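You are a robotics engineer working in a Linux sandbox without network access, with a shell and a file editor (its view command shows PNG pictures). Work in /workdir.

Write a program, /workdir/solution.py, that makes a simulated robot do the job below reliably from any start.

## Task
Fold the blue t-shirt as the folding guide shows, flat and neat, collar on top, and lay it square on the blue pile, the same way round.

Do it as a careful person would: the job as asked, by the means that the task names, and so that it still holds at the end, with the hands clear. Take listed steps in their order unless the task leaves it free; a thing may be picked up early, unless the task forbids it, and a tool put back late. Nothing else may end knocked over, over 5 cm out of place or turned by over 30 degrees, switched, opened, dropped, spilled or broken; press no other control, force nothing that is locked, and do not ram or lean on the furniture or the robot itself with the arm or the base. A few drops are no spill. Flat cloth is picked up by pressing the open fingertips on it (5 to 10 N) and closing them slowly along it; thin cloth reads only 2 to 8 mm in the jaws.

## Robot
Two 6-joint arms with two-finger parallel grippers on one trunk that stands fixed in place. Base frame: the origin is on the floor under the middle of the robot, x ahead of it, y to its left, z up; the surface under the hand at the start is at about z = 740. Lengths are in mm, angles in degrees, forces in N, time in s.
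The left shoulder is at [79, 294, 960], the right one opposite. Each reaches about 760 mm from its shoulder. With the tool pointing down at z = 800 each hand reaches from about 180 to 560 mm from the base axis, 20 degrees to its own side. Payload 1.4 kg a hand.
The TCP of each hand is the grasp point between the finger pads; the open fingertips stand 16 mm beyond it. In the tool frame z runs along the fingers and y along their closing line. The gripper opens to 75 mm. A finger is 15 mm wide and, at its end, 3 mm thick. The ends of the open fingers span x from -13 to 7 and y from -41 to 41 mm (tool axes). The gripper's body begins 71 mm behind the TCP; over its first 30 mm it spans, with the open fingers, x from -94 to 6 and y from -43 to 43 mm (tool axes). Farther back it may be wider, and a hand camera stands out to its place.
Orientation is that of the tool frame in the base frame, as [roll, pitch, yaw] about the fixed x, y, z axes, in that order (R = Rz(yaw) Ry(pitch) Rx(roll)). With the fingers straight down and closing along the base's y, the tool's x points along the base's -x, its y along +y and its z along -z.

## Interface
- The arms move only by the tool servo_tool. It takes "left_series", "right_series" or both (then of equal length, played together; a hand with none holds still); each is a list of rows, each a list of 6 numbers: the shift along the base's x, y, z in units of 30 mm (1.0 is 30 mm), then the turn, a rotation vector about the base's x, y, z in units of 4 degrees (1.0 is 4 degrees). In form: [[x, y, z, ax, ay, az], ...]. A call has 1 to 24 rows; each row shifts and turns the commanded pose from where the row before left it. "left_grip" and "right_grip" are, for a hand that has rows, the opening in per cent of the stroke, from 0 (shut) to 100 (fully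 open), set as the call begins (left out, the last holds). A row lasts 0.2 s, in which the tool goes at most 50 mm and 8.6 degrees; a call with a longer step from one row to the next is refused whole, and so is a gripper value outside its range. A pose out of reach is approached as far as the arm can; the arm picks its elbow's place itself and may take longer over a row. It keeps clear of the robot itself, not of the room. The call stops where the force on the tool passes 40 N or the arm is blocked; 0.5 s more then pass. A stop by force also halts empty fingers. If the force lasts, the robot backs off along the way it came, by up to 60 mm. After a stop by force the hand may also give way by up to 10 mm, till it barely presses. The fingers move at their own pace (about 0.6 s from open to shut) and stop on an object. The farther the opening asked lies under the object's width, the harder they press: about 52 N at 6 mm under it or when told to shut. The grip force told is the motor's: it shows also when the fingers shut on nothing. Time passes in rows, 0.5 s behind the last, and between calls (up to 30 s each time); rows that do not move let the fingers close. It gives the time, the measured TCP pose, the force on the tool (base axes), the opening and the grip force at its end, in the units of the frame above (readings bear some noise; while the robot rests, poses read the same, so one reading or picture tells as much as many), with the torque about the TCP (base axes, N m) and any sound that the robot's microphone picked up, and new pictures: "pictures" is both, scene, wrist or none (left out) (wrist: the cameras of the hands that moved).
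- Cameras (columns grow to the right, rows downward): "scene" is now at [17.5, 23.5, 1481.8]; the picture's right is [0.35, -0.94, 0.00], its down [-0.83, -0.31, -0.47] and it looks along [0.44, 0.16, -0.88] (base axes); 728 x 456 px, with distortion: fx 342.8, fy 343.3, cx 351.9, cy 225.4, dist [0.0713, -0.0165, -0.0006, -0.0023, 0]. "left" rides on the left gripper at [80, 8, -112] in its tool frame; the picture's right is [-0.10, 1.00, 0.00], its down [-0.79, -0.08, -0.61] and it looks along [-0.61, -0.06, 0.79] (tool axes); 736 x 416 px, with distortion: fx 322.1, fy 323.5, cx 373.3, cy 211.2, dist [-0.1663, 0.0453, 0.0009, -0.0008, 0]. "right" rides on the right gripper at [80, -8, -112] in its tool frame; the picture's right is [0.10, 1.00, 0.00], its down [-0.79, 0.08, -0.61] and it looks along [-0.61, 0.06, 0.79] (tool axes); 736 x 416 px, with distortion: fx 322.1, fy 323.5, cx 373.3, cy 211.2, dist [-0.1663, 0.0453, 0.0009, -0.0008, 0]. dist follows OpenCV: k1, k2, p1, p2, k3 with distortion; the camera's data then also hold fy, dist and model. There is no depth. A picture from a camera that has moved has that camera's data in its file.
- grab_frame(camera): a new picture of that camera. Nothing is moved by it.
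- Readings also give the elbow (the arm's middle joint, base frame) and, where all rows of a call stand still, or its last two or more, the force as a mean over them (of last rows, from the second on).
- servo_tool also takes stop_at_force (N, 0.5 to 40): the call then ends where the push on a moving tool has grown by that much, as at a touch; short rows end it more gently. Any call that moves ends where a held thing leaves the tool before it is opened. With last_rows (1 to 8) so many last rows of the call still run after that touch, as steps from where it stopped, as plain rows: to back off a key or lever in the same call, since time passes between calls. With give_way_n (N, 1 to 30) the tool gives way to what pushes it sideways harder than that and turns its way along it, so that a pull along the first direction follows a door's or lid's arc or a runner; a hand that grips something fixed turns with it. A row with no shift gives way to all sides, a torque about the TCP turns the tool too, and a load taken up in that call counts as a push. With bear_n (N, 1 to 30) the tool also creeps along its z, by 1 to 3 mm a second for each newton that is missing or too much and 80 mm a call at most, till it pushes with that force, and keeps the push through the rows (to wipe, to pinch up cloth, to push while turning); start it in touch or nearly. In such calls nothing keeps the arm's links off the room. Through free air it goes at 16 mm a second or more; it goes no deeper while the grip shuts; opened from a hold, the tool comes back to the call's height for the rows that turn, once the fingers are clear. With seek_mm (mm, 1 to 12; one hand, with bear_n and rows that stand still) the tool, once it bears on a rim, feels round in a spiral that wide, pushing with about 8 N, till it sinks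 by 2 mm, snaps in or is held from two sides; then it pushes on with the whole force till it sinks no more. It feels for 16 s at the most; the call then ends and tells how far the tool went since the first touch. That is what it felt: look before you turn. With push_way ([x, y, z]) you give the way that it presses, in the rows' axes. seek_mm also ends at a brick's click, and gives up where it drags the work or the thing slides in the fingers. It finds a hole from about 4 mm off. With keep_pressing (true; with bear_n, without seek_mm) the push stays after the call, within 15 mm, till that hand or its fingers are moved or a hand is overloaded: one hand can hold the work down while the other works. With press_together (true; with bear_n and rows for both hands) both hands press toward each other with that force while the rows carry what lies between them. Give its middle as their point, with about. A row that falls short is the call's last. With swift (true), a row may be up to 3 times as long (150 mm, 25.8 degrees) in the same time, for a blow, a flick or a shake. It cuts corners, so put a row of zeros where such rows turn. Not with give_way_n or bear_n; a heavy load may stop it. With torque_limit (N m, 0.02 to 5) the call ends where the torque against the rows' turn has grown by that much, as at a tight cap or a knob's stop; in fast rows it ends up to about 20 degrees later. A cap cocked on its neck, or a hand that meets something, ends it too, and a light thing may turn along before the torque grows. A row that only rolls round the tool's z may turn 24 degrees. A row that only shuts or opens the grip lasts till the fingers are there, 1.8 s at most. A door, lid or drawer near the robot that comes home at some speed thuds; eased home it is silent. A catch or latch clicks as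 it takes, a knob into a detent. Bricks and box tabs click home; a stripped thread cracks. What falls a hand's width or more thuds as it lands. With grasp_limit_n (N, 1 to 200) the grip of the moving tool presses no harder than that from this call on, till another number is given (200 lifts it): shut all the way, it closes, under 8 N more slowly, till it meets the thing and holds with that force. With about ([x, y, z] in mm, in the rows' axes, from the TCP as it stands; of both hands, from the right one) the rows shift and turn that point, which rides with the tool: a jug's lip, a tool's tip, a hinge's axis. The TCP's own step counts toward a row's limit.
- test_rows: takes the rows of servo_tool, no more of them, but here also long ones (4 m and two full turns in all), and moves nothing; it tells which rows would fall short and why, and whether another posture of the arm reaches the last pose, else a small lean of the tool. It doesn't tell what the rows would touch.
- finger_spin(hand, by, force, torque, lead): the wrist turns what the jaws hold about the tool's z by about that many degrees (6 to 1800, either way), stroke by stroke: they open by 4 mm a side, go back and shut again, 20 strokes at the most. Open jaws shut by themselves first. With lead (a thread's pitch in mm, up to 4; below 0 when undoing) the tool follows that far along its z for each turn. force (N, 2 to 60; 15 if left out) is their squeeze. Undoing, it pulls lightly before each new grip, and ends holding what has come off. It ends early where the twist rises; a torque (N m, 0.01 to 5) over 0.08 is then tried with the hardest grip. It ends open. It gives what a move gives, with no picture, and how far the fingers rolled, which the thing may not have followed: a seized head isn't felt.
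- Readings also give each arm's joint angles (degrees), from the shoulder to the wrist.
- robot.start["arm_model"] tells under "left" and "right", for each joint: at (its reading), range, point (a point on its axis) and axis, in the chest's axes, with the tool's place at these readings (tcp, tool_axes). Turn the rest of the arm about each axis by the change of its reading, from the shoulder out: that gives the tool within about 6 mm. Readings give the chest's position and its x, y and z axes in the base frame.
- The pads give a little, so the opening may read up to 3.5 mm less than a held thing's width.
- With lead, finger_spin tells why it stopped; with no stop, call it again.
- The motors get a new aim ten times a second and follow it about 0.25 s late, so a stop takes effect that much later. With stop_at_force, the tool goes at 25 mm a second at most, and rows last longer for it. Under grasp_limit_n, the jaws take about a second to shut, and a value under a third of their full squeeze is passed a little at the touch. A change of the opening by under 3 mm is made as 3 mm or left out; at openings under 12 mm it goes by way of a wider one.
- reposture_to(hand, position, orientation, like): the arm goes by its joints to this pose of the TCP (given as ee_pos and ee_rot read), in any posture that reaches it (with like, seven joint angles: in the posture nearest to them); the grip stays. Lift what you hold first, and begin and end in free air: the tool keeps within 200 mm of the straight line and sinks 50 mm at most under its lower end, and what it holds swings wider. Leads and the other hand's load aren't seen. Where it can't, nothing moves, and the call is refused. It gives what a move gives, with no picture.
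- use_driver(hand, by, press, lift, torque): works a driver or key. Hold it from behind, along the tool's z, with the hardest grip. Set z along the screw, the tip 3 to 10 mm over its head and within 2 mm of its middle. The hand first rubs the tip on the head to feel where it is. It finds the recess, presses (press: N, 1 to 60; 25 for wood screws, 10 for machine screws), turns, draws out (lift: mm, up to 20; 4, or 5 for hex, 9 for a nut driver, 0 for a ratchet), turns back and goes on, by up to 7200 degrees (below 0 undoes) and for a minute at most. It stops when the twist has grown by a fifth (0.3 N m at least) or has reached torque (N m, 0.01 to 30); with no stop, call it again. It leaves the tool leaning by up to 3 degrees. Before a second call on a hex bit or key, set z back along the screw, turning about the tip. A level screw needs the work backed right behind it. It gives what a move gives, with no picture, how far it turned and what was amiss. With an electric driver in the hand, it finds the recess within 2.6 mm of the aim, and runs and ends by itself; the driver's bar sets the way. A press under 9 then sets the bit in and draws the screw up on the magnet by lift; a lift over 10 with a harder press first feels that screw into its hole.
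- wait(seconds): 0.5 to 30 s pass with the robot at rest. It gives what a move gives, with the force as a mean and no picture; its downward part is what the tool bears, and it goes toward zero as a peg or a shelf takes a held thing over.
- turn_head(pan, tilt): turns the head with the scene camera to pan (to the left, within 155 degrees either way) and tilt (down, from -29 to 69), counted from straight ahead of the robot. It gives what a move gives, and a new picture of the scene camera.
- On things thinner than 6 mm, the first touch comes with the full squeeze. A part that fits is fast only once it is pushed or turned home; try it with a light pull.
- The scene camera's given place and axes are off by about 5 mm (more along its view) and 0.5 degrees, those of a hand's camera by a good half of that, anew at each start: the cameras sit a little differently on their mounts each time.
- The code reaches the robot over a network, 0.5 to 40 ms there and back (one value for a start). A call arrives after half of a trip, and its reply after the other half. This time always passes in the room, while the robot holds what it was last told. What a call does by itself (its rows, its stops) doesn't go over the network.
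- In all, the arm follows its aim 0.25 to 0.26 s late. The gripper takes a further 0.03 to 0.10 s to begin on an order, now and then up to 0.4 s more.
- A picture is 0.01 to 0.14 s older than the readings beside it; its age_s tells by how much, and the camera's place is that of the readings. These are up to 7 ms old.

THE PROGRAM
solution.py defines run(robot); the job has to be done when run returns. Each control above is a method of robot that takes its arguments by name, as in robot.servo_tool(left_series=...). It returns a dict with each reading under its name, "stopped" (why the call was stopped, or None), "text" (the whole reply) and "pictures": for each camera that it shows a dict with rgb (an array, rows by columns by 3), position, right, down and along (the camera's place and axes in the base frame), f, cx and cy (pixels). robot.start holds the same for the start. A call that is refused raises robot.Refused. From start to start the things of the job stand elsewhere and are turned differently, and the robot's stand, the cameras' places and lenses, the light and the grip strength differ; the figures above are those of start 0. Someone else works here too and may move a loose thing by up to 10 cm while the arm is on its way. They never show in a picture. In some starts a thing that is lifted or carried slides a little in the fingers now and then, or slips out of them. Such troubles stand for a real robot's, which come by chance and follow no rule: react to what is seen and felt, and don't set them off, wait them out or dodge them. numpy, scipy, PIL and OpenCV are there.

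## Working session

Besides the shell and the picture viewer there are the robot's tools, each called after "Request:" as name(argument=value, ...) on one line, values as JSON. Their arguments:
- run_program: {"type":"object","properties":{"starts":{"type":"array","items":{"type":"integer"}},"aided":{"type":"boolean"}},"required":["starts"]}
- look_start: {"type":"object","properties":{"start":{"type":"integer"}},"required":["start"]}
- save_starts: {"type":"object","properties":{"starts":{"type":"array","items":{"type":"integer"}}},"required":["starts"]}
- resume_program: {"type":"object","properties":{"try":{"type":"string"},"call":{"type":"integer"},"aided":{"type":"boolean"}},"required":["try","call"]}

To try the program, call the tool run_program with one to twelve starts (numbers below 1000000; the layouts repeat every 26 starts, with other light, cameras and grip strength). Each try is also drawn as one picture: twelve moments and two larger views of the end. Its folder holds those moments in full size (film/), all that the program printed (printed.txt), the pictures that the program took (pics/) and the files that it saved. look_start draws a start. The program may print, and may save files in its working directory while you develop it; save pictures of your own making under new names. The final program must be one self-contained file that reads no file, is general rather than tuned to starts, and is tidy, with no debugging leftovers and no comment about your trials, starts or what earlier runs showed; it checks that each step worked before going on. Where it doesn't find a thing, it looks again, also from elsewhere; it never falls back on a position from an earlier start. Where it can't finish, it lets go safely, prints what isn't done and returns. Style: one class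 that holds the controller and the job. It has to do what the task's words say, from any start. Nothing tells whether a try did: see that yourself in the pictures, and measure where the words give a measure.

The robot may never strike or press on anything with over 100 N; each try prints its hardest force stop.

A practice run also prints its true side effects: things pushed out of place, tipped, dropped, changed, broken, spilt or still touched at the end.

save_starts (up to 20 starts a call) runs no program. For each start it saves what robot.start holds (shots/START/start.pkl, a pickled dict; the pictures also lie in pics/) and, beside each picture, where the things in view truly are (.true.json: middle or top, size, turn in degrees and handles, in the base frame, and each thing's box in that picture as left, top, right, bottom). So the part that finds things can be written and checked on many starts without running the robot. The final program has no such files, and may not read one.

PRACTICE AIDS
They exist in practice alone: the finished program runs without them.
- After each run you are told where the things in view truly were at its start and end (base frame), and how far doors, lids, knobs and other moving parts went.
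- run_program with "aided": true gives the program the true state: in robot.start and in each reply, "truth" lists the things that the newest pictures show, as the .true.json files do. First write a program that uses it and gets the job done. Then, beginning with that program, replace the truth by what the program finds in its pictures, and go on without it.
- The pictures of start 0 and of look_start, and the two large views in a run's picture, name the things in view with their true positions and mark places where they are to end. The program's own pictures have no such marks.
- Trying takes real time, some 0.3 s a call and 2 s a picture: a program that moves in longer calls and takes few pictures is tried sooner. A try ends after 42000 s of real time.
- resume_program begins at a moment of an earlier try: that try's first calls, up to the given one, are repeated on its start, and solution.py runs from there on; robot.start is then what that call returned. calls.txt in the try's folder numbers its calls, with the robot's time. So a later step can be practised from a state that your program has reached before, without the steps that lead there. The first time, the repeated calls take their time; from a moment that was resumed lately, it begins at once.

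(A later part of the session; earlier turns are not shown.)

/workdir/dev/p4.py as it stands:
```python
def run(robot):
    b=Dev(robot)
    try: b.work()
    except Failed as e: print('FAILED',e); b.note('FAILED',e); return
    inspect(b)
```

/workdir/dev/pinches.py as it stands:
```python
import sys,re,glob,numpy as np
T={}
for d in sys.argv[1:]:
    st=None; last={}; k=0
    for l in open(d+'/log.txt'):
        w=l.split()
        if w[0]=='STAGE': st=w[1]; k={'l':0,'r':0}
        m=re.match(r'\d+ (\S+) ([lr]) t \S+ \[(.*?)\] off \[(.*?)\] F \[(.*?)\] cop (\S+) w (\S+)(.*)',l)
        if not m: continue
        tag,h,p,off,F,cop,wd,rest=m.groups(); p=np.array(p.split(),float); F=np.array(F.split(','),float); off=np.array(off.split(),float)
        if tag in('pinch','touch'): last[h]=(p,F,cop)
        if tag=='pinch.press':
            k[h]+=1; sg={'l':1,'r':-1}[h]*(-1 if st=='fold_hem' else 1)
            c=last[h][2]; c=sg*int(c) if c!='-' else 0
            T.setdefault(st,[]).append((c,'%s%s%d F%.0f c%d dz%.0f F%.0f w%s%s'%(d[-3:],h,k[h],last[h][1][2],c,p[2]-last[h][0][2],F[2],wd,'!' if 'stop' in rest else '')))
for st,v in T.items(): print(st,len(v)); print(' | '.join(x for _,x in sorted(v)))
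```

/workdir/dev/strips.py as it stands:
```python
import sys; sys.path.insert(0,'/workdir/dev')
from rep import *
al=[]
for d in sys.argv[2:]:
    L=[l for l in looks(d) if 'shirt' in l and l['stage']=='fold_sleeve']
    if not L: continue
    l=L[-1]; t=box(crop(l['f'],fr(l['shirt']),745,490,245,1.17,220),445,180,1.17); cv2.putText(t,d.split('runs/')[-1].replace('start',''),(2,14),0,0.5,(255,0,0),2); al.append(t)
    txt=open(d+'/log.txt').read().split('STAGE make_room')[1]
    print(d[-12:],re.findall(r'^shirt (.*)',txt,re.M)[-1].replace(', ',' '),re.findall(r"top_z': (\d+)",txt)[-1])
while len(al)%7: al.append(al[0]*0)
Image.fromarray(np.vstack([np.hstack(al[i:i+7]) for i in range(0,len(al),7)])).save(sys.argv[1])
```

```bash
cd /workdir; sed -i 's/%7/%6/; s/i+7/i+6/; s/len(al),7/len(al),6/' dev/strips.py; python3 dev/strips.py /tmp/a.png runs/057_start{631,657,683,649,675,701,641,667,693,624,650,676}; for s in 631 657 683 649 675 701 641 667 693 624 650 676; do echo -n "$s "; grep "^crease" runs/057_start$s/log.txt | sed 's/crease \[[0-9]*, [0-9]*, [0-9]*, [0-9]*, [0-9]*, /[/; s/,//g' | tr '\n' ' '; echo; done; python3 dev/pinches.py runs/057_* | tr '|' '\n' | grep "fold\|[lr][234] \|w0"
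```

```text
057_start631 244,63 6deg 0.98 ([80 80 82 88 90 90 89 88 90] [84 88 92 93 94 95 96 97 101]) 771
057_start657 243,67 6deg 0.85 ([76 78 79 82 84 85 84 85 85] [77 81 83 87 87 89 90 90 97]) 772
057_start683 243,68 5deg 0.87 ([72 78 78 80 81 81 82 81 77] [74 78 81 84 85 87 87 88 95]) 778
057_start649 255,3 9deg 0.7 ([67 71 70 71 73 75 77 79 77] [84 85 85 85 86 90 97 111 117]) 780
057_start675 239,-18 14deg 0.78 ([78 82 84 86 87 87 89 91 90] [76 81 85 88 93 94 97 103 106]) 774
057_start701 227,-1 9deg 0.82 ([83 87 91 93 93 94 92 92 87] [91 94 94 93 94 93 94 94 96]) 775
057_start641 233,139 1deg 0.67 ([69 75 82 85 87 89 88 88 89] [75 77 82 84 85 87 86 82 92]) 770
057_start667 231,149 2deg 0.78 ([79 82 87 89 90 90 90 90 90] [68 71 76 79 82 83 82 86 88]) 774
057_start693 233,143 2deg 0.71 ([78 81 88 92 96 97 98 99 98] [80 82 85 87 88 88 87 83 91]) 774
057_start624 328,128 -5deg 0.7 ([77 82 84 83 80 78 75 76 77] [114 148 119 94 92 92 97 103 104]) 774
057_start650 334,140 -5deg 0.82 ([79 87 88 88 89 89 88 86 80] [74 75 80 82 83 85 82 88 97]) 790
057_start676 333,132 -9deg 0.7 ([85 88 91 90 89 88 80 89 104] [72 76 80 86 110 201 225 178 120]) 777
631 [92 87 90 97] 62 17 [90 0 89 89] [0 102 101 0] 40 33 [89 87 0 0] 
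657 [88 0 85 97] 44 20 [85 0 84 83] [0 0 0 0] 0 20 [0 90 0 0] 
683 [88 0 90 106] 45 36 [80 80 81 78] [88 0 0 0] 2 20 [0 87 0 0] 
649 [97 97 108 112] 75 51 [62 57 59 0] [0 0 0 0] 27 51 [0 76 0 0] 
675 [102 99 99 112] 81 43 [83 84 88 0] [95 97 102 0] 36 32 [0 74 0 0] 
701 [100 98 94 106] 75 31 [92 92 92 87] [98 97 95 0] 47 22 [92 91 0 0] 
641 [102 99 0 116] 61 57 [0 0 0 0] [90 89 0 0] 14 20 [85 0 0 0] 
667 [105 106 0 116] 61 58 [0 0 91 0] [84 0 0 0] 0 20 [0 0 0 0] 
693 [101 99 0 106] 54 36 [0 0 100 98] [91 0 0 0] 1 20 [84 0 0 0] 
624 [0 95 109 0] 51 51 [76 76 0 0] [0 0 0 0] 0 20 [0 0 0 0] 
650 [0 93 104 0] 75 43 [85 86 0 0] [0 0 0 0] 12 20 [83 0 0 0] 
676 [0 0 102 0] 51 42 [73 62 63 0] 
fold_corner 31
 701l3 F6 c-13 dz2 F10 w2.3 
 701l1 F11 c-12 dz-1 F12 w0.0 
 701l2 F10 c-12 dz-1 F8 w0.0 
 649r2 F11 c-9 dz8 F13 w3.3 
 675l2 F10 c-9 dz-1 F10 w0.0 
 675l1 F7 c-7 dz-1 F11 w0.0 
 675r2 F8 c5 dz14 F12 w2.0 
 701r2 F8 c5 dz17 F10 w2.0 
 675l3 F7 c15 dz2 F12 w1.7 
 675r1 F10 c60 dz-18 F0 w0.0 
 701r1 F11 c61 dz-20 F-2 w0.0 
 649r1 F7 c63 dz-11 F12 w0.0
fold_sleeve 23
```

View /tmp/a.png

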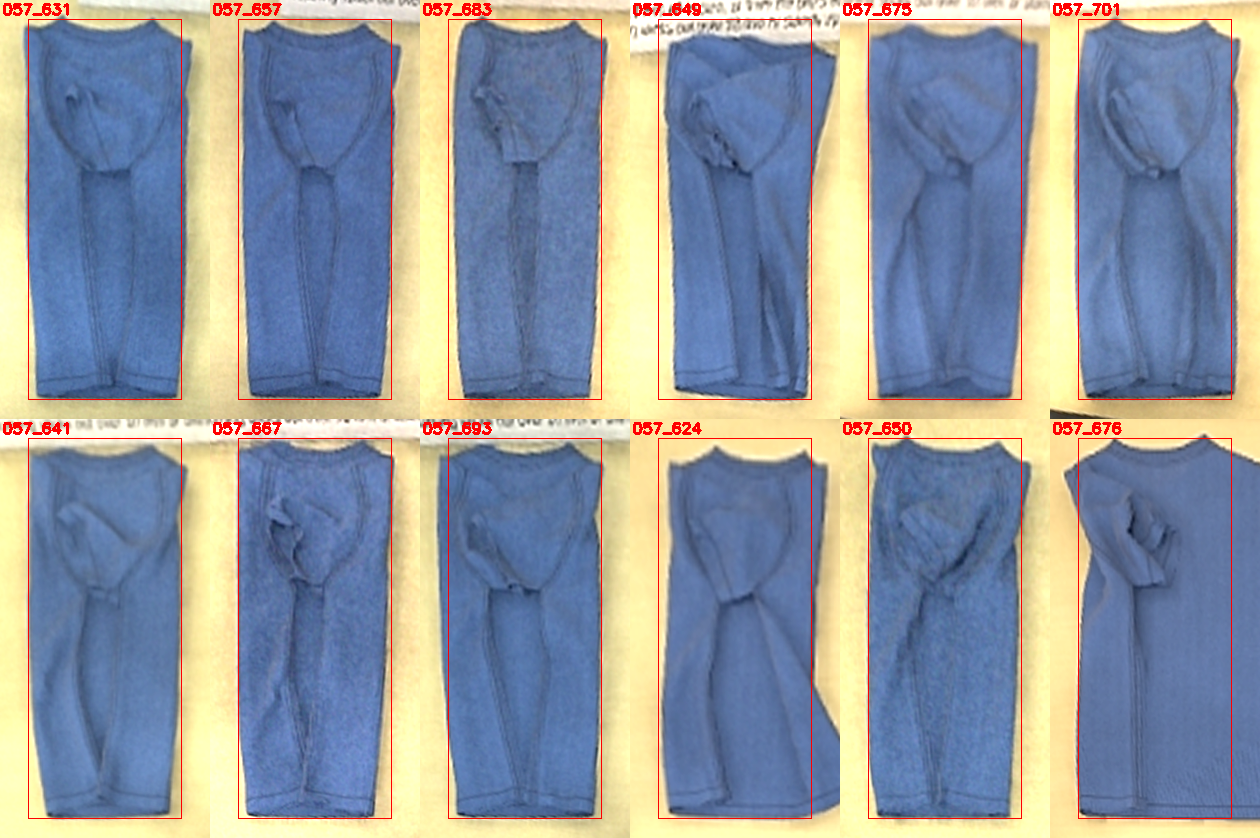

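```bash
cd /workdir/dev; wc -l core.py acts.py devtail.py p4.py; cat core.py
```

```text
  367 core.py
  375 acts.py
   58 devtail.py
    5 p4.py
  805 total
"""Folds the blue t-shirt as the guide shows and lays it on the blue pile.

Points on the table are complex numbers x + iy (mm). A frame is a pair (origin, heading): in the shirt's frame the real
part runs from the hem to the collar and the imaginary part to the left. Heights count from the table.
"""
from itertools import product
from types import SimpleNamespace

import cv2
import numpy as np
from scipy.optimize import least_squares
from scipy.spatial import cKDTree
from scipy.spatial.transform import Rotation

TABLE = 740.0
FINGERTIP = 16.0                                    # beyond the TCP
NEAREST = 208.0                                     # the least x at which a hand works clear of the robot's base
HEM_X = 234.0                                       # the same for a hand that closes along x
HANDS = ('left', 'right')
SIDE = {'left': 1, 'right': -1}
SHOULDER = {'left': 60 + 300j, 'right': 60 - 300j}
JOINTS = [0, 1, 3, 4, 5, 6]                         # the third of the seven readings is no joint
CAMERA = np.array([80, 0, -112])                    # the parts of a hand that stand out most, in the tool's frame
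WRIST = np.array([-44, 0, -130])

# The left half of the spread shirt, from the hem's corner round the sleeve to the middle of the collar.
BODY = [165j, 261 + 165j, 250 + 204j, 333 + 256j, 342 + 253j, 394 + 166j]
COLLAR = [429 + 78j, 444 + 54j, 433 + 28j, 430]
# The left half of a folded shirt, from its middle.
FOLDED = [-115, -113 + 80j, -100 + 89j, 84 + 89j, 104 + 51j, 93 + 26j, 90]
PILE_HEIGHT = 60.0
PACKET = 222 + 182j                                 # the folded shirt's length and width
HEM_CREASE, SLEEVE_CREASE = 79, 86                  # the aims for the side folds, from the shirt's middle line
HEM_END = 395                                       # the aim for the hem, from where it lay


class Failed(Exception):
    """A step that could not be done."""


def turn(degrees):
    return np.exp(1j * np.radians(degrees))


def unit(z):
    return z / abs(z)


def out_of(frame, points):
    return frame[0] + frame[1] * points


def into(frame, points):
    return (points - frame[0]) / frame[1]


def xy(points):
    return np.stack([np.real(points), np.imag(points)], -1)


def lifted(points, height):
    return np.stack(np.broadcast_arrays(np.real(points), np.imag(points), TABLE + height), -1)


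def ring(left, right):
    return np.r_[left, np.conj(right)[::-1]]


def along(polygon, step=1.0):
    """Points all round a closed polygon."""
    return np.concatenate([np.linspace(a, b, max(1, int(abs(b - a) / step)), endpoint=False)
                           for a, b in zip(polygon, np.roll(polygon, -1))])


def disc(radius):
    return cv2.getStructuringElement(cv2.MORPH_ELLIPSE, (2 * int(round(radius)) + 1,) * 2)


def pose(tip, height, heading, lean=0j):
    """The TCP's pose with the fingertips at a place. The fingers close across the heading; lean tells where to and by
    how many degrees they point away from straight down."""
    rotation = (Rotation.from_rotvec([np.imag(lean), -np.real(lean), 0], degrees=True)
                * Rotation.from_rotvec([0, 0, np.angle(heading)])).as_matrix() @ np.diag([-1.0, 1.0, -1.0])
    return lifted(tip, height) - FINGERTIP * rotation[:, 2], rotation


def parts(position, rotation):
    """The tip, height, heading and lean of a pose."""
    tip, fingers = position + FINGERTIP * rotation[:, 2], rotation[:, 2]
    lean = np.degrees(np.arctan2(np.hypot(*fingers[:2]), -fingers[2])) * np.exp(1j * np.arctan2(fingers[1], fingers[0]))
    roll = pose(0j, 0, 1, lean)[1].T @ rotation
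    return complex(*tip[:2]), tip[2] - TABLE, complex(roll[0, 0], -roll[1, 0]), lean


class ShirtFolder:
    def __init__(self, robot):
        self.robot = robot
        self.state = robot.start
        self.offset = {hand: np.zeros(3) for hand in HANDS}     # a hand's reading less its place as the head sees it
        self.aim = {hand: self.measured(hand) for hand in HANDS}
        self.arms = {hand: {key: np.array(value) for key, value in robot.start['arm_model'][hand].items()}
                     for hand in HANDS}
        self.chest = np.array([0.0, 0.0, robot.start['chest position'][2]])
        self.scene = self.shirt = self.packet = self.pile = None
        self.home = None                            # the pile's own place, once it has been moved
        self.pile_height = PILE_HEIGHT
        self.halves = {1: BODY, -1: BODY}           # each half's outline; None while it is being folded

    # ---- the arms' geometry ----

    def forward(self, hand, angles):
        """The tool's position and rotation, and a point on and the direction of each joint's axis."""
        arm = self.arms[hand]
        rotation, shift, points, axes = np.eye(3), self.chest - self.offset[hand], [], []
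        turns = Rotation.from_rotvec(arm['axis'][JOINTS] * (angles - arm['at'][JOINTS])[:, None], degrees=True)
        for point, axis, step in zip(arm['point'][JOINTS], arm['axis'][JOINTS], turns.as_matrix()):
            points.append(rotation @ point + shift)
            axes.append(rotation @ axis)
            shift = shift + rotation @ (point - step @ point)
            rotation = rotation @ step
        return rotation @ arm['tcp'] + shift, rotation @ arm['tool_axes'].T, np.array(points), np.array(axes)

    def solve(self, hand, poses):
        """The joint angles at the last of these poses, or None if one of them is out of easy reach."""
        low, high = self.arms[hand]['range'][JOINTS].T + np.array([[3], [-3]])
        low[2] = 20
        bearing = np.angle(complex(*poses[0][0][:2]) - SHOULDER[hand], deg=True)
        angles = np.array([-SIDE[hand] * bearing, 40, 100, 40, 90, 0])
        for position, rotation in poses:
            for _ in range(25):
                p, r, points, axes = self.forward(hand, angles)
                error = np.r_[position - p, 200 * Rotation.from_matrix(rotation @ r.T).as_rotvec()]
                if np.linalg.norm(error) < 0.5:
                    break
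                jacobian = np.vstack([np.cross(axes, p - points).T, 200 * axes.T])
                step = np.degrees(np.linalg.solve(jacobian.T @ jacobian + 100 * np.eye(6), jacobian.T @ error))
                angles = np.clip(angles + step * min(1, 25 / np.abs(step).max()), low, high)
            else:
                return None
        return angles

    def swing(self, hand, start, goal, steps=4):
        """Poses that lead evenly, by the joints, from one pose to another."""
        a, b = self.solve(hand, [start]), self.solve(hand, [goal])
        if a is None or b is None:
            return [goal] * steps
        return [self.forward(hand, a + (b - a) * i / steps)[:2] for i in range(1, steps)] + [goal]

    def easy(self, hand, tip, height, heading, lean=0j):
        """That pose, leaning away from the shoulder as much more as its reach asks for."""
        outward = unit(tip - SHOULDER[hand])
        for extra in range(0, 81, 5):
            if self.solve(hand, [pose(tip + 10 * outward, height, heading, lean + extra * outward)]) is not None:
                return pose(tip, height, heading, lean + extra * outward)
        raise Failed('a place is out of the %s hand\'s reach' % hand)

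    # ---- motion ----

    def measured(self, hand):
        return (self.state[hand + '_ee_pos'] - self.offset[hand],
                Rotation.from_euler('xyz', self.state[hand + '_ee_rot'], degrees=True).as_matrix())

    def correct(self, hand, error):
        self.offset[hand] = self.offset[hand] + error
        self.aim[hand] = self.aim[hand][0] - error, self.aim[hand][1]

    def holds(self, hands, least=0.9):
        return all(least < self.state[hand + '_gripper_width'] < 20 for hand in hands)

    def shifted(self, hand, shift=0j, rise=0):
        return self.aim[hand][0] + np.r_[xy(shift), rise], self.aim[hand][1]

    def move(self, paths, speed=245, rest=0, opening=None, pictures='none', **options):
        """Leads the hands through their poses together. Tells whether they got to the end."""
        rows, aim = {hand: [] for hand in paths}, dict(self.aim)
        for goals in zip(*paths.values()):
            steps = [np.r_[p - aim[hand][0], Rotation.from_matrix(r @ aim[hand][1].T).as_rotvec(degrees=True)]
                     for hand, (p, r) in zip(paths, goals)]
            seconds = max(max(np.linalg.norm(s[:3]) / speed, np.linalg.norm(s[3:]) / 42) for s in steps)
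            count = max(1, int(np.ceil(seconds / 0.2)))
            for hand, step, goal in zip(paths, steps, goals):
                rows[hand] += [list(step / count / [30, 30, 30, 4, 4, 4])] * count
                aim[hand] = goal
        if opening is not None:
            options.update({hand + '_grip': opening / 0.75 for hand in paths})
        rows = {hand + '_series': series + [[0] * 6] * rest for hand, series in rows.items()}
        total = len(next(iter(rows.values())))
        for first in range(0, total, 24):
            self.servo(pictures=pictures if first + 24 >= total else 'none', **options,
                       **{name: series[first:first + 24] for name, series in rows.items()})
            if self.state['stopped'] or 'out of reach' in self.state['text']:
                self.aim.update({hand: self.measured(hand) for hand in paths})
                return False
        self.aim = aim
        return True

    def servo(self, **arguments):
        self.state = self.robot.servo_tool(**arguments)

    def stay(self, hands, rows, **options):
        return self.move({hand: [self.aim[hand]] for hand in hands}, rest=rows - 1, **options)

    def park(self, hands=HANDS):
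        """Takes the hands up and to the sides, out of the head's view of the work."""
        places = {'left': pose(260 + 470j, 194, turn(20)), 'right': pose(200 - 600j, 194, turn(-30))}
        for _ in range(3):
            paths = {}
            for hand in hands:
                tip, height, heading, lean = parts(*self.aim[hand])
                up = self.easy(hand, tip, max(height, 130), heading, lean)
                paths[hand] = [up] + self.swing(hand, up, places[hand])
            if self.move(paths):
                return
        raise Failed('an arm cannot be taken aside')

    # ---- seeing ----

    @staticmethod
    def project(picture, points):
        rays = points - picture['position']
        depth = np.maximum(rays @ picture['along'], 1e-3)
        x, y = rays @ picture['right'] / depth, rays @ picture['down'] / depth
        k1, k2, p1, p2, k3 = picture['dist']
        r2 = x * x + y * y
        gain = 1 + r2 * (k1 + r2 * (k2 + r2 * k3))
        column = picture['f'] * (x * gain + 2 * p1 * x * y + p2 * (r2 + 2 * x * x)) + picture['cx']
        row = picture['fy'] * (y * gain + p1 * (r2 + 2 * y * y) + 2 * p2 * x * y) + picture['cy']
        return [np.where(r2 < 3, value, -1e4).astype(np.float32) for value in (column, row)]

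    def view(self, picture, height, corner=120 - 760j, size=760 + 1320j, grain=1.5):
        """A picture laid onto a level plane, with masks of blue cloth and bare table and the edge between them."""
        def blueness(image):
            return (image[..., 2] - image[..., 0]) / (image.sum(-1) + 15)

        grid = corner + np.arange(0, size.real, grain)[:, None] + 1j * np.arange(0, size.imag, grain)
        column, row = self.project(picture, lifted(grid, height))
        image = cv2.GaussianBlur(picture['rgb'].astype(np.float32), (0, 0), 0.7)
        counts, levels = np.histogram(blueness(image), np.arange(0.11, 0.4, 0.01))
        cloth_level = levels[counts.argmax()] + 0.005 if counts.max() > 300 else 0.2
        inside = (column > 1) & (row > 1) & (column < image.shape[1] - 2) & (row < image.shape[0] - 2)
        image = cv2.remap(image, column, row, cv2.INTER_LINEAR)
        blue, light = blueness(image) - cloth_level, image.mean(-1)
        core = cv2.morphologyEx(np.uint8((blue > -0.11) & inside), cv2.MORPH_OPEN, disc(3 / grain))
        table = cv2.morphologyEx(np.uint8((blue < -0.285) & inside & (light > 35)), cv2.MORPH_OPEN, disc(2 / grain))
        cloth = np.uint8(blue > -0.21) & cv2.dilate(core, disc(4 / grain))
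        rim = (cloth > cv2.erode(cloth, disc(1))) & (cv2.dilate(table, disc(6 / grain)) > 0)
        return SimpleNamespace(picture=picture, height=height, corner=corner, grain=grain, grid=grid, blue=blue,
                               light=light, cloth=cloth, table=table, edge=grid[rim])

    @staticmethod
    def fill(view, polygon):
        mask = np.zeros(view.cloth.shape, np.uint8)
        return cv2.fillPoly(mask, [np.int32(np.round(xy((polygon - view.corner) / view.grain)[:, ::-1]))], 1)

    @staticmethod
    def sample(view, image, points):
        index = np.float32(xy(np.atleast_2d(points - view.corner) / view.grain))
        return cv2.remap(np.float32(image), index[..., 1], index[..., 0], cv2.INTER_LINEAR)

    @staticmethod
    def fit(edge, model, frame, reaches=(20, 12, 8, 5)):
        """Moves a frame till its model lies on the edge. Also gives the share of the model that has edge on it."""
        def moved(x):
            return frame[0] + complex(x[0], x[1]), frame[1] * turn(x[2] / 4)

        tree, x = cKDTree(xy(model)), np.zeros(3)
        for reach in reaches:
            near = edge[tree.query(xy(into(moved(x), edge)))[0] < reach]
            if len(near) < 20:
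                return frame, 0.0
            x = least_squares(lambda x: np.r_[tree.query(xy(into(moved(x), near)))[0], 0.03 * x], x,
                              loss='soft_l1', f_scale=2, max_nfev=20).x
        return moved(x), np.mean(cKDTree(xy(into(moved(x), edge))).query(xy(model))[0] < 4)

    def search(self, view, outline, known, angles):
        """The frame in which an outline covers cloth best. known tells which places round the outline count."""
        grain, reach = 4 * view.grain, 340
        size, middle = int(reach / grain), complex(outline.real.max() + outline.real.min()) / 2
        image = cv2.copyMakeBorder((np.float32(view.cloth) - view.table)[::4, ::4], *[size] * 4, cv2.BORDER_CONSTANT)
        steps = np.arange(-size, size + 1) * grain
        best = (-np.inf, None)
        for heading in turn(angles):
            shape = np.zeros((2 * size + 1,) * 2, np.uint8)
            cv2.fillPoly(shape, [np.int32(np.round(xy((outline - middle) * heading / grain)[:, ::-1])) + size], 1)
            weight = (2.0 * shape - cv2.dilate(shape, disc(4))) * known((steps[:, None] + 1j * steps) / heading + middle)
            _, score, _, (j, i) = cv2.minMaxLoc(cv2.matchTemplate(image, np.float32(weight), cv2.TM_CCORR))
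            if score > best[0]:
                best = score, (view.corner + grain * complex(i, j) - middle * heading, heading)
        return best[1]

    def find_print(self, view):
        """The frame of a folded shirt that lies face up, from the white words and the yellow bar under them."""
        solid = cv2.morphologyEx(view.cloth, cv2.MORPH_CLOSE, disc(20 / view.grain))
        marks = np.uint8(view.blue < -0.12) & cv2.erode(solid, disc(12 / view.grain))
        count, labels = cv2.connectedComponents(cv2.dilate(marks, disc(10 / view.grain)))
        best = (0, None)
        for label in range(1, count):
            mark = (labels == label) & (marks > 0)
            points = view.grid[mark]
            if not 900 < len(points) * view.grain ** 2 < 6000:
                continue
            for heading in turn(np.arange(-180, 180, 3)):
                local = into((points.mean(), heading), points)
                bar = local.real < np.percentile(local.real, 1) + 10
                span = np.ptp(local.imag[bar])
                score = bar.sum() * view.grain ** 2 * (view.blue[mark][bar].mean() < view.blue[mark][~bar].mean() + 0.03)
                if 65 < span < 105 and 50 < np.ptp(local.real) < 90 and score > best[0]:
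                    best = score, (points[bar], heading)
        if best[1] is None:
            return None
        bar, heading = best[1]
        heading = heading * np.sqrt(unit(-np.sum(((bar - bar.mean()) / heading) ** 2)))
        return bar.mean() + 65 * heading, heading

    def pile_mask(self, view):
        """What the pile hides in a view."""
        eye = view.picture['position'] - [0, 0, TABLE]
        foot, outline = complex(*eye[:2]), out_of(self.pile, ring(FOLDED, FOLDED))
        rings = [foot + (outline - foot) * (eye[2] - view.height) / max(eye[2] - height, 10) for height in (0, self.pile_height)]
        hull = cv2.convexHull(np.float32(xy(np.concatenate(rings))))[:, 0]
        return cv2.dilate(self.fill(view, hull[:, 0] + 1j * hull[:, 1]), disc(14 / view.grain))

    def look(self, height=3):
        """A new view of the table from the head, with the pile found and blanked out."""
        picture = self.robot.grab_frame(camera='scene')['pictures']['scene']
        self.pile = self.find_print(self.view(picture, self.pile_height, grain=2)) or self.pile
        view = self.scene = self.view(picture, height)
        if self.pile:
            pile = self.pile_mask(view)
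            view.bare = view.cloth & (1 - pile)
            view.edge = view.edge[self.sample(view, pile, view.edge)[0] == 0]

    def find_shirt(self):
        """Finds the shirt's frame in the newest view, by those parts of its outline that are known."""
        def known(points):
            return np.all([(side * points.imag < 60) | (half is not None) for side, half in self.halves.items()], 0)

        outline = ring(*[list(self.halves[side] or [90j]) + COLLAR for side in (1, -1)])
        model = along(outline)
        model, share = model[known(model)], 0
        if self.shirt:
            frame, share = self.fit(self.scene.edge, model, self.shirt)
        if share < 0.7:
            angles = np.angle(self.shirt[1], deg=True) + np.arange(-36, 37, 6) if self.shirt else np.arange(-180, 180, 6)
            other, better = self.fit(self.scene.edge, model, self.search(self.scene, outline, known, angles))
            if better > share:
                frame, share = other, better
        if share > 0.4:
            self.shirt = frame
        return share

    def locate(self, hand, picture, point):
        """Matches a hand's picture with the head's round a point: the shift between them, and how well they agree."""
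        def signed(view):
            return np.where(view.cloth, 1.0, -1.0 * cv2.dilate(view.table, disc(3)))

        size, slack = 60, 24
        near = self.view({**picture, 'position': picture['position'] - self.offset[hand]}, self.scene.height,
                         point - size * (1 + 1j), (2 * size + 0.5) * (1 + 1j), 1)
        bell = np.exp(-0.5 * (np.arange(-size, size + 1) / 30) ** 2)
        patch = np.float32(signed(near) * (1 - self.pile_mask(near)) * np.outer(bell, bell))
        steps = np.arange(-size - slack, size + slack + 1)
        far = self.sample(self.scene, signed(self.scene), point + steps[:, None] + 1j * steps)
        shifts = np.arange(-slack, slack + 1)[:, None] + 1j * np.arange(-slack, slack + 1)
        scores = cv2.matchTemplate(cv2.GaussianBlur(far, (0, 0), 1.5), patch, cv2.TM_CCORR) - 0.5 * abs(shifts) ** 2
        return -shifts.flat[scores.argmax()], scores.max() / max(np.abs(patch).sum(), 500)
```

```bash
cd /workdir/dev; sed -n 1,330p acts.py
```

```text
    def see_shirt(self):
        """Finds the shirt and the pile, with the head turned another way if need be."""
        for pan, tilt in ((15, 55), (-30, 55), (0, 45), (-8, 62)):
            self.look()
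            if self.pile and self.find_shirt() > 0.4:
                return
            self.state = self.robot.turn_head(pan=pan, tilt=tilt)
        raise Failed('the shirt or the pile is not to be seen')

    def rim(self, side, first=-30, last=440):
        """The edge of one half of the shirt, in the shirt's frame and mirrored to the left."""
        points = into(self.shirt, self.scene.edge)
        points = points.real + 1j * side * points.imag
        return points[(points.real > first) & (points.real < last) & (points.imag > 40) & (points.imag < 290)]

    def on_shirt(self, side, point):
        return out_of(self.shirt, complex(point.real, side * point.imag))

    def see_packet(self, heading):
        """Finds the folded shirt on the table: its frame near a heading, its size, and its cloth in that frame."""
        self.look(4)
        count, labels, stats, _ = cv2.connectedComponentsWithStats(cv2.morphologyEx(self.scene.bare, cv2.MORPH_OPEN, disc(3)))
        if count < 2:
            raise Failed('the folded shirt is not to be seen')
        cloth = self.scene.grid[labels == 1 + stats[1:, cv2.CC_STAT_AREA].argmax()]
        (x, y), _, angle = cv2.minAreaRect(np.float32(xy(cloth)))
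        frame = complex(x, y), max(turn(angle + np.arange(4) * 90), key=lambda h: (h / heading).real)
        low, high = [complex(*np.percentile(xy(into(frame, cloth)), share, 0)) for share in (3, 97)]
        frame = out_of(frame, (low + high) / 2), frame[1]
        self.packet = SimpleNamespace(frame=frame, size=(high - low) / 0.94, cloth=into(frame, cloth))

    # ---- handling cloth ----

    def press(self, paths, force, **options):
        """Leads the hands through their poses while they bear down on what is under them."""
        done = self.move(paths, bear_n=force, push_way=[0, 0, -1], **options)
        for hand in paths:
            self.aim[hand] = self.shifted(hand, rise=self.measured(hand)[0][2] - self.aim[hand][0][2] - 4 * done)
        return done

    def touch(self, hands):
        """Lowers the hands, step by step, till they rest on what is under them."""
        for _ in range(16):
            loads = {hand: self.state[hand + '_ft_force'][2] for hand in hands}
            hands = [hand for hand, load in loads.items() if not 5 < load < 15]
            if not hands:
                return True
            self.move({hand: [self.shifted(hand, rise=np.clip((loads[hand] - 10) / 3, -3, 1.5))] for hand in hands})
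        return False

    def pinch(self, grips, bite, opening, tilt, thickness=3):
        """Pinches cloth by an edge: one finger pins it, bite away from the edge, and the other one comes in to it,
        kept low by the tilt. grips gives each hand's (edge, outward normal, heading, pitch). Gives the places that
        are pinned, or None if the cloth is not there as the head saw it."""
        def over(hand, height):
            edge, normal, heading, pitch = grips[hand]
            return pose(edge - normal * (bite - half.real), level + height, heading, pitch * heading - tilt * normal)

        half = opening / 2 * turn(tilt)
        level = max(half.imag + 1, thickness - half.imag)
        if not self.move({hand: self.swing(hand, self.aim[hand], self.easy(hand, *parts(*over(hand, 110)))) + [over(hand, 24)]
                          for hand in grips}, opening=opening, pictures='wrist'):
            return None
        pictures = self.state['pictures']
        lags = {hand: (self.measured(hand)[0] - self.aim[hand][0]) * [0.5, 0.5, 1] for hand in grips}
        for touched in (False, True):               # the felt height of the table sharpens what the pictures tell
            found = {hand: self.locate(hand, pictures[hand], grip[0]) for hand, grip in grips.items()}
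            if min(match for _, match in found.values()) < 0.75:
                return None
            for hand, (shift, _) in found.items():
                self.correct(hand, np.r_[xy(shift), 0])
            if touched and max(abs(shift) for shift, _ in found.values()) < 6:
                break
            paths = {hand: [self.shifted(hand, rise=16), over(hand, 16)] * touched for hand in grips}
            for hand in grips:
                position, rotation = over(hand, 4 if touched else 12)
                paths[hand].append((position - lags[hand], rotation))
            if not (self.move(paths, speed=100) and self.touch(grips)):
                return None
            for hand in grips:
                self.correct(hand, [0, 0, parts(*self.measured(hand))[1] - level])
        places = {hand: parts(*self.measured(hand))[0] - grip[1] * half.real for hand, grip in grips.items()}
        paths = {hand: [self.shifted(hand, heading * 3 * (pitch < 0) - normal * half.real, -0.6 * half.imag)]
                 for hand, (_, normal, heading, pitch) in grips.items()}
        return places if self.press(paths, 11, speed=40, opening=0, rest=1, grasp_limit_n=45) else None

    def pitch_for(self, hand, place, heading, lean, pitches):
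        """The first of these pitches at which a hand reaches a place on the table."""
        beyond = place + 15 * unit(place - SHOULDER[hand])
        for pitch in pitches:
            if self.solve(hand, [pose(beyond, height, heading, lean + pitch * heading) for height in (30, 0)]) is not None:
                return pitch
        raise Failed('the shirt lies out of the %s hand\'s reach' % hand)

    def let_go(self, hands):
        self.stay(hands, 1, opening=max(22, *[min(75, self.state[hand + '_gripper_width']) for hand in hands]))
        self.move({hand: [self.easy(hand, *parts(*self.shifted(hand, rise=45)))] for hand in hands}, speed=100)
        self.park(hands)

    def slide(self, places, shift, opening):
        """Presses open fingertips on the cloth and draws it along the table."""
        paths = {}
        for hand, place in places.items():
            far = max(place, place + shift, key=lambda point: abs(point - SHOULDER[hand]))
            stance = parts(*self.easy(hand, far, 0, unit(far - SHOULDER[hand])))[2:]
            paths[hand] = self.swing(hand, self.aim[hand], self.easy(hand, place, 70, *stance)) + [pose(place, 11, *stance)]
        if self.move(paths, opening=opening) and self.touch(places):
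            self.press({hand: [self.shifted(hand, shift)] for hand in places}, 6, speed=60)
        self.park(list(places))

    def make_room(self, places, opening):
        """Draws the shirt away, by places near its shoulders, if its hem lies too near the robot's base."""
        for _ in range(3):
            short = HEM_X - min(self.on_shirt(side, 58j).real + self.offset[hand][0] for hand, side in SIDE.items())
            if short <= 0:
                return
            points = [out_of(self.shirt, place) for place in places]
            hands = HANDS if len(points) == 2 else [HANDS[int(points[0].imag < 0)]]
            self.slide(dict(zip(hands, points)), short + 8, opening)
            self.shirt = self.shirt[0] + short / 2, self.shirt[1]
            self.see_shirt()

    # ---- sides and sleeves in ----

    def low(self, hand, tip, heading, lean):
        """A pose just over the cloth, leaning as its reach asks for and high enough for the hand's camera."""
        lean = parts(*self.easy(hand, tip, 50, heading, lean))[3]
        return max(24, 40 - pose(tip, 0, heading, lean)[1][2] @ CAMERA), heading, lean

    def turn_in(self, hand, edge, normal, goal, goal_normal, grip, arch, back=0):
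        """Takes the cloth by an edge and carries that edge over to a goal, like a page. Tells whether it got there."""
        place = edge - normal * (grip[0] - grip[1] / 2)
        heading, last = [1j * n * np.sign((1j * n).real) for n in (normal, goal_normal)]
        pitch = self.pitch_for(hand, place, heading, -grip[2] * normal, (np.interp(place.real, [200, 290], [-18, 0]), 0, 10, 20, 30, 38))
        places = self.pinch({hand: (edge, normal, heading, pitch)}, *grip)
        if places is None or not self.holds([hand]):
            return False
        start = places[hand]
        end = out_of((goal, goal_normal), np.conj(into((edge, normal), start)))
        drop, _, lean = self.low(hand, end + 15 * goal_normal, last, min(pitch, 0) * last - back * goal_normal)
        way = (end - start) / self.shirt[1]
        path = [self.easy(hand, start + self.shirt[1] * complex(way.real * min(1, self.lead * share), way.imag * (0.35 * (1 - np.cos(np.pi * share)) + 0.3 * share)),
                          arch * abs(way) / 2 * np.sin(np.pi * share) + drop * share,
                          heading * (last / heading) ** share, pitch * heading * (1 - share) + lean * share)
                for share in np.arange(1, 11) / 10]
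        return self.move({hand: path}, speed=200) and self.holds([hand], 0.5)

    def draw(self, hand, shift):
        tip, _, heading, lean = parts(*self.aim[hand])
        self.move({hand: [pose(tip + shift, *self.low(hand, tip + shift, heading, lean))]}, speed=120)

    def lay_off(self, hand, shift):
        """Lets an edge go and brushes it down."""
        self.stay([hand], 1, opening=22)
        self.draw(hand, shift)

    def fold_corner(self, side):
        hand = HANDS[side < 0]
        for grip in ((26, 36, 3), (35, 30, 0), (28, 42, 7), (40, 34, 0)):
            outward = 1j * side * self.shirt[1]
            tab = max(16, NEAREST - self.on_shirt(side, 165j).real, NEAREST - self.on_shirt(side, 30j).real)
            if self.turn_in(hand, self.on_shirt(side, tab + 165j), outward,
                            self.on_shirt(side, tab + 1j * (2 * HEM_CREASE - 165)), -outward, grip, 0.8, 10):
                self.lay_off(hand, -15 * outward)
            self.let_go([hand])
            self.halves[side] = None
            self.see_shirt()
            if self.rim(side, -30, 40).imag.max(initial=0) < 145:
                return
        raise Failed('the hem\'s corner cannot be folded in')

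    def find_cuff(self, side):
        """A point on the cuff near its outer end, and the cuff's direction, in the terms of rim."""
        rim, cuff = self.rim(side, 170, 400), unit(BODY[2] - BODY[3])
        tip = max(rim, key=lambda point: point.imag + 0.15 * point.real, default=0j)
        gap = abs(rim - tip)
        hem = rim[(gap > 18) & (gap < 80) & (rim.real < tip.real - 0.5 * gap)]
        if len(hem) < 10:
            return BODY[3] + 31 * cuff, cuff
        run = cuff * np.sqrt(unit(np.sum(((hem - hem.mean()) / cuff) ** 2)))
        return hem.mean() + run * (((tip - hem.mean()) / run).real + 35), run

    def fold_sleeve(self, side):
        hand, cuff = HANDS[side < 0], unit(BODY[2] - BODY[3])
        for grip in ((16, 28, 0), (18, 30, 0), (24, 38, 6), (35, 30, 0)):
            edge, run = self.find_cuff(side)
            goal = np.conj(338 + 256j + 35 * cuff) + 2j * (SLEEVE_CREASE + 17)
            origin, inward = self.shirt[0], -1j * side * self.shirt[1]
            skew = turn(np.interp(abs(self.on_shirt(side, edge) - SHOULDER[hand]), [530, 600], [0, -30]))
            if self.turn_in(hand, self.on_shirt(side, edge), self.on_shirt(side, -1j * run * skew) - origin, self.on_shirt(side, goal),
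                            self.on_shirt(side, np.conj(-1j * cuff * skew)) - origin, grip, self.arch):
                self.look()
                crease = [width for width in self.rim(side, 280, 410).imag if width < 140]
                slack = 2 * (np.percentile(crease, 80) - SLEEVE_CREASE) if len(crease) > 15 else 20
                self.note('crease', self.profile(side), len(crease), round(slack))
                self.draw(hand, np.clip(slack, 0, 55) * inward)
                self.look(); self.note('crease', self.profile(side))
                self.lay_off(hand, 15 * inward)
            self.let_go([hand])
            self.see_shirt()
            rim = self.rim(side, 20, 400)
            if len(rim) > 50 and np.sum((rim.real > 170) & (rim.imag > 170)) < 15:
                slope, width = np.polyfit(rim.real, rim.imag, 1)
                self.halves[side] = [1j * width, 420 + 1j * (width + 420 * slope)]
                return
        raise Failed('a sleeve cannot be folded in')

    # ---- hem up to the collar ----

    def take_end(self, left, right, end, grip, least):
        """Pinches the near (-1) or far (1) end of the cloth at two places. Gives their middle and half their distance."""
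        across, grips = unit(left - right), {}
        normal = -1j * end * across
        for (hand, side), edge in zip(SIDE.items(), (left, right)):
            pitch = self.pitch_for(hand, edge - normal * (grip[0] - grip[1] / 2), -side * across, -grip[2] * normal,
                                   (25 if abs(left - right) > 134 else 30, 30, 34, 38))
            grips[hand] = edge, normal, -side * across, pitch
        places = self.pinch(grips, *grip)
        if places is None or not self.holds(HANDS, least):
            return self.let_go(HANDS)
        return (places['left'] + places['right']) / 2, abs(places['left'] - places['right']) / 2

    def carry(self, half, way, **options):
        """Moves the hands side by side. Each step of the way is (middle, heading, height, forward lean)."""
        if not self.move({hand: [self.easy(hand, middle + 1j * side * half * heading, height, -1j * side * heading,
                                           (lean - 30j * side) * heading) for middle, heading, height, lean in way]
                          for hand, side in SIDE.items()}, **{'speed': 150, **options}):
            raise Failed('the hands were stopped while carrying the shirt')

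    def fold_hem(self):
        lift, drop = 200, 34
        for grip in ((24, 36, 6, 7), (28, 42, 9, 7), (34, 44, 3, 7)):
            held = self.take_end(*[self.on_shirt(side, 1j * max(self.halves[side][0].imag - 24, 54)) for side in (1, -1)], -1, grip, 0.9)
            if held:
                break
            self.see_shirt()
        else:
            raise Failed('the hem cannot be taken')
        (middle, half), heading = held, self.shirt[1]
        top = middle + (240 - middle.real) * heading
        self.carry(half, [(middle, heading, 70, 10), (top, heading, lift, 20)])
        self.look()
        cloth = into((top, heading), self.scene.grid[cv2.morphologyEx(self.scene.bare, cv2.MORPH_OPEN, disc(2)) > 0])
        origin = np.percentile(cloth.real[(abs(cloth.imag) < 130) & (cloth.real < 425)], 99.9) - 442
        fold, end = origin + 215, origin + HEM_END - grip[0]
        first, last = complex(-fold, lift), complex(end - fold, drop)
        spokes = [(first * (last / first) ** share, 20 - 40 * share) for share in np.arange(1, 9) / 8]
        self.carry(half, [(top + (fold + spoke.real) * heading, heading, spoke.imag, lean) for spoke, lean in spokes])
        self.stay(HANDS, 1, opening=24)
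        self.carry(half, [(top + (end + 20) * heading, heading, drop, -20)])
        self.park()
        self.see_packet(heading)
        if abs(self.packet.size - PACKET) > 55:
            raise Failed('the hem did not come to lie at the collar')

    # ---- turn over, on the pile ----

    def turn_round(self):
        """Turns the folded shirt on the table, under the left hand's spread fingertips, till its fold lies far."""
        table = self.scene.grid[(self.scene.table > 0) & (abs(self.scene.grid.imag - 130) < 80)]
        goal = max(335, table.real.min(initial=280) + 90) + 130j, turn(174)
        for slack in (1, 1, 1.2, 1.5):
            middle, heading = self.packet.frame
            angle = (np.angle(goal[1] / heading, deg=True) + 120) % 360 - 120
            if abs(angle) < 15 * slack and abs(middle - goal[0]) < 28 * slack:
                return
            angle, shift = min(1.1 * angle + 3 * np.sign(angle), 215), goal[0] - middle
            shift += unit(shift) * min(18, 0.3 * abs(shift))
            first = unit(middle + shift / 2 - SHOULDER['left']) * turn(-angle / 2)
            above = self.easy('left', middle, 80, first)
            if self.move({'left': self.swing('left', self.aim['left'], above) + [pose(middle, 20, first)]}, opening=75) and self.touch(['left']):
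                height = parts(*self.aim['left'])[1]
                self.press({'left': [pose(middle + shift * share ** 2, height, first * turn(angle * share))
                                     for share in np.arange(1, 13) / 12]}, 6)
            self.park(['left'])
            self.see_packet(goal[1])
        raise Failed('the folded shirt cannot be turned round')

    def plan_push(self, goal):
        """The right hand's poses for the one push on a side of the pile that brings it nearest to a goal."""
        def after(way, bend, length):
            return out_of(self.pile, way * length * turn(bend * length / 2)), self.pile[1] * turn(bend * length)

        def miss(push):
            normal, slant, bend, length = push
            origin, heading = after(-normal * turn(slant), bend, length)
            return abs(origin - goal[0]) + 100 * abs(heading - goal[1]) + 0.3 * abs(slant) + 30 * abs(bend)

        def beside(frame, gap, height):
            tip, outward = out_of(frame, contact + gap * normal), normal * frame[1]
            if normal == -1:
                return pose(tip, height, -outward, -38 * outward)
            arm = tip - SHOULDER['right']
            lean = np.interp(abs(arm) + 0.4 * height, [450, 600], [0, 34]) * unit(arm) - 12 * outward
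            return pose(tip, height + 0.65 * abs((lean / outward).imag), outward, lean)

        kinds = product((1, 1j, -1, -1j), range(-12, 13, 4), np.linspace(-0.2, 0.2, 9))
        pushes = [min((kind + (length,) for length in range(15, most, 5)), key=miss) for kind, most in product(kinds, (130, 420))]
        for normal, slant, bend, length in sorted(pushes, key=miss):
            depth = abs(114 * normal.real + 94 * normal.imag)
            aside = 112 * bend + depth * np.tan(np.radians(slant))      # where the line of the push meets that side
            contact = normal * complex(depth + 3, aside)
            frames = [after(-normal * turn(slant), bend, way) for way in np.linspace(0, length, 2 + length // 70)]
            path = ([beside(frames[0], 32, height) for height in (120, 8)] + [beside(frame, 0, 8) for frame in frames]
                    + [beside(frames[-1], 25, height) for height in (10, 130)])
            nearest = min((position + rotation @ corner)[0] for position, rotation in path for corner in (CAMERA, WRIST))
            if abs(aside) < 160 - depth and nearest > 232 and self.solve('right', path) is not None:
                return path
        raise Failed('the pile is out of reach')

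    def shift_pile(self, goal, slack, most):
        """Pushes the pile along the table till it is within slack of a goal, or at the worst within most."""
        for allowed in np.linspace(slack, most, 6):
            if abs(self.pile[0] - goal[0]) < allowed and abs(np.angle(self.pile[1] / goal[1], deg=True)) < allowed / 2:
                return
            path = self.plan_push(goal)
            self.correct('right', -self.offset['right'])
            if self.move({'right': self.swing('right', self.aim['right'], path[0]) + path[1:2]}, opening=75) and self.touch(['right']):
                self.correct('right', [0, 0, parts(*self.measured('right'))[1] - 38 * abs(path[1][1][2, 1])])
                self.move({'right': path[1:]}, speed=110)
            self.park(['right'])
            self.look()
        raise Failed('the pile cannot be pushed to its place')

    def take_fold(self):
        """Pinches the folded shirt at both ends of its fold and tries the grips with a small lift."""
        for grip in ((32, 44, 13, 6), (38, 48, 15, 6), (46, 44, 8, 6)):
            self.see_packet(self.packet.frame[1])
            frame, cloth = self.packet.frame, self.packet.cloth
            end = np.percentile(cloth.real, 1) - 2
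```

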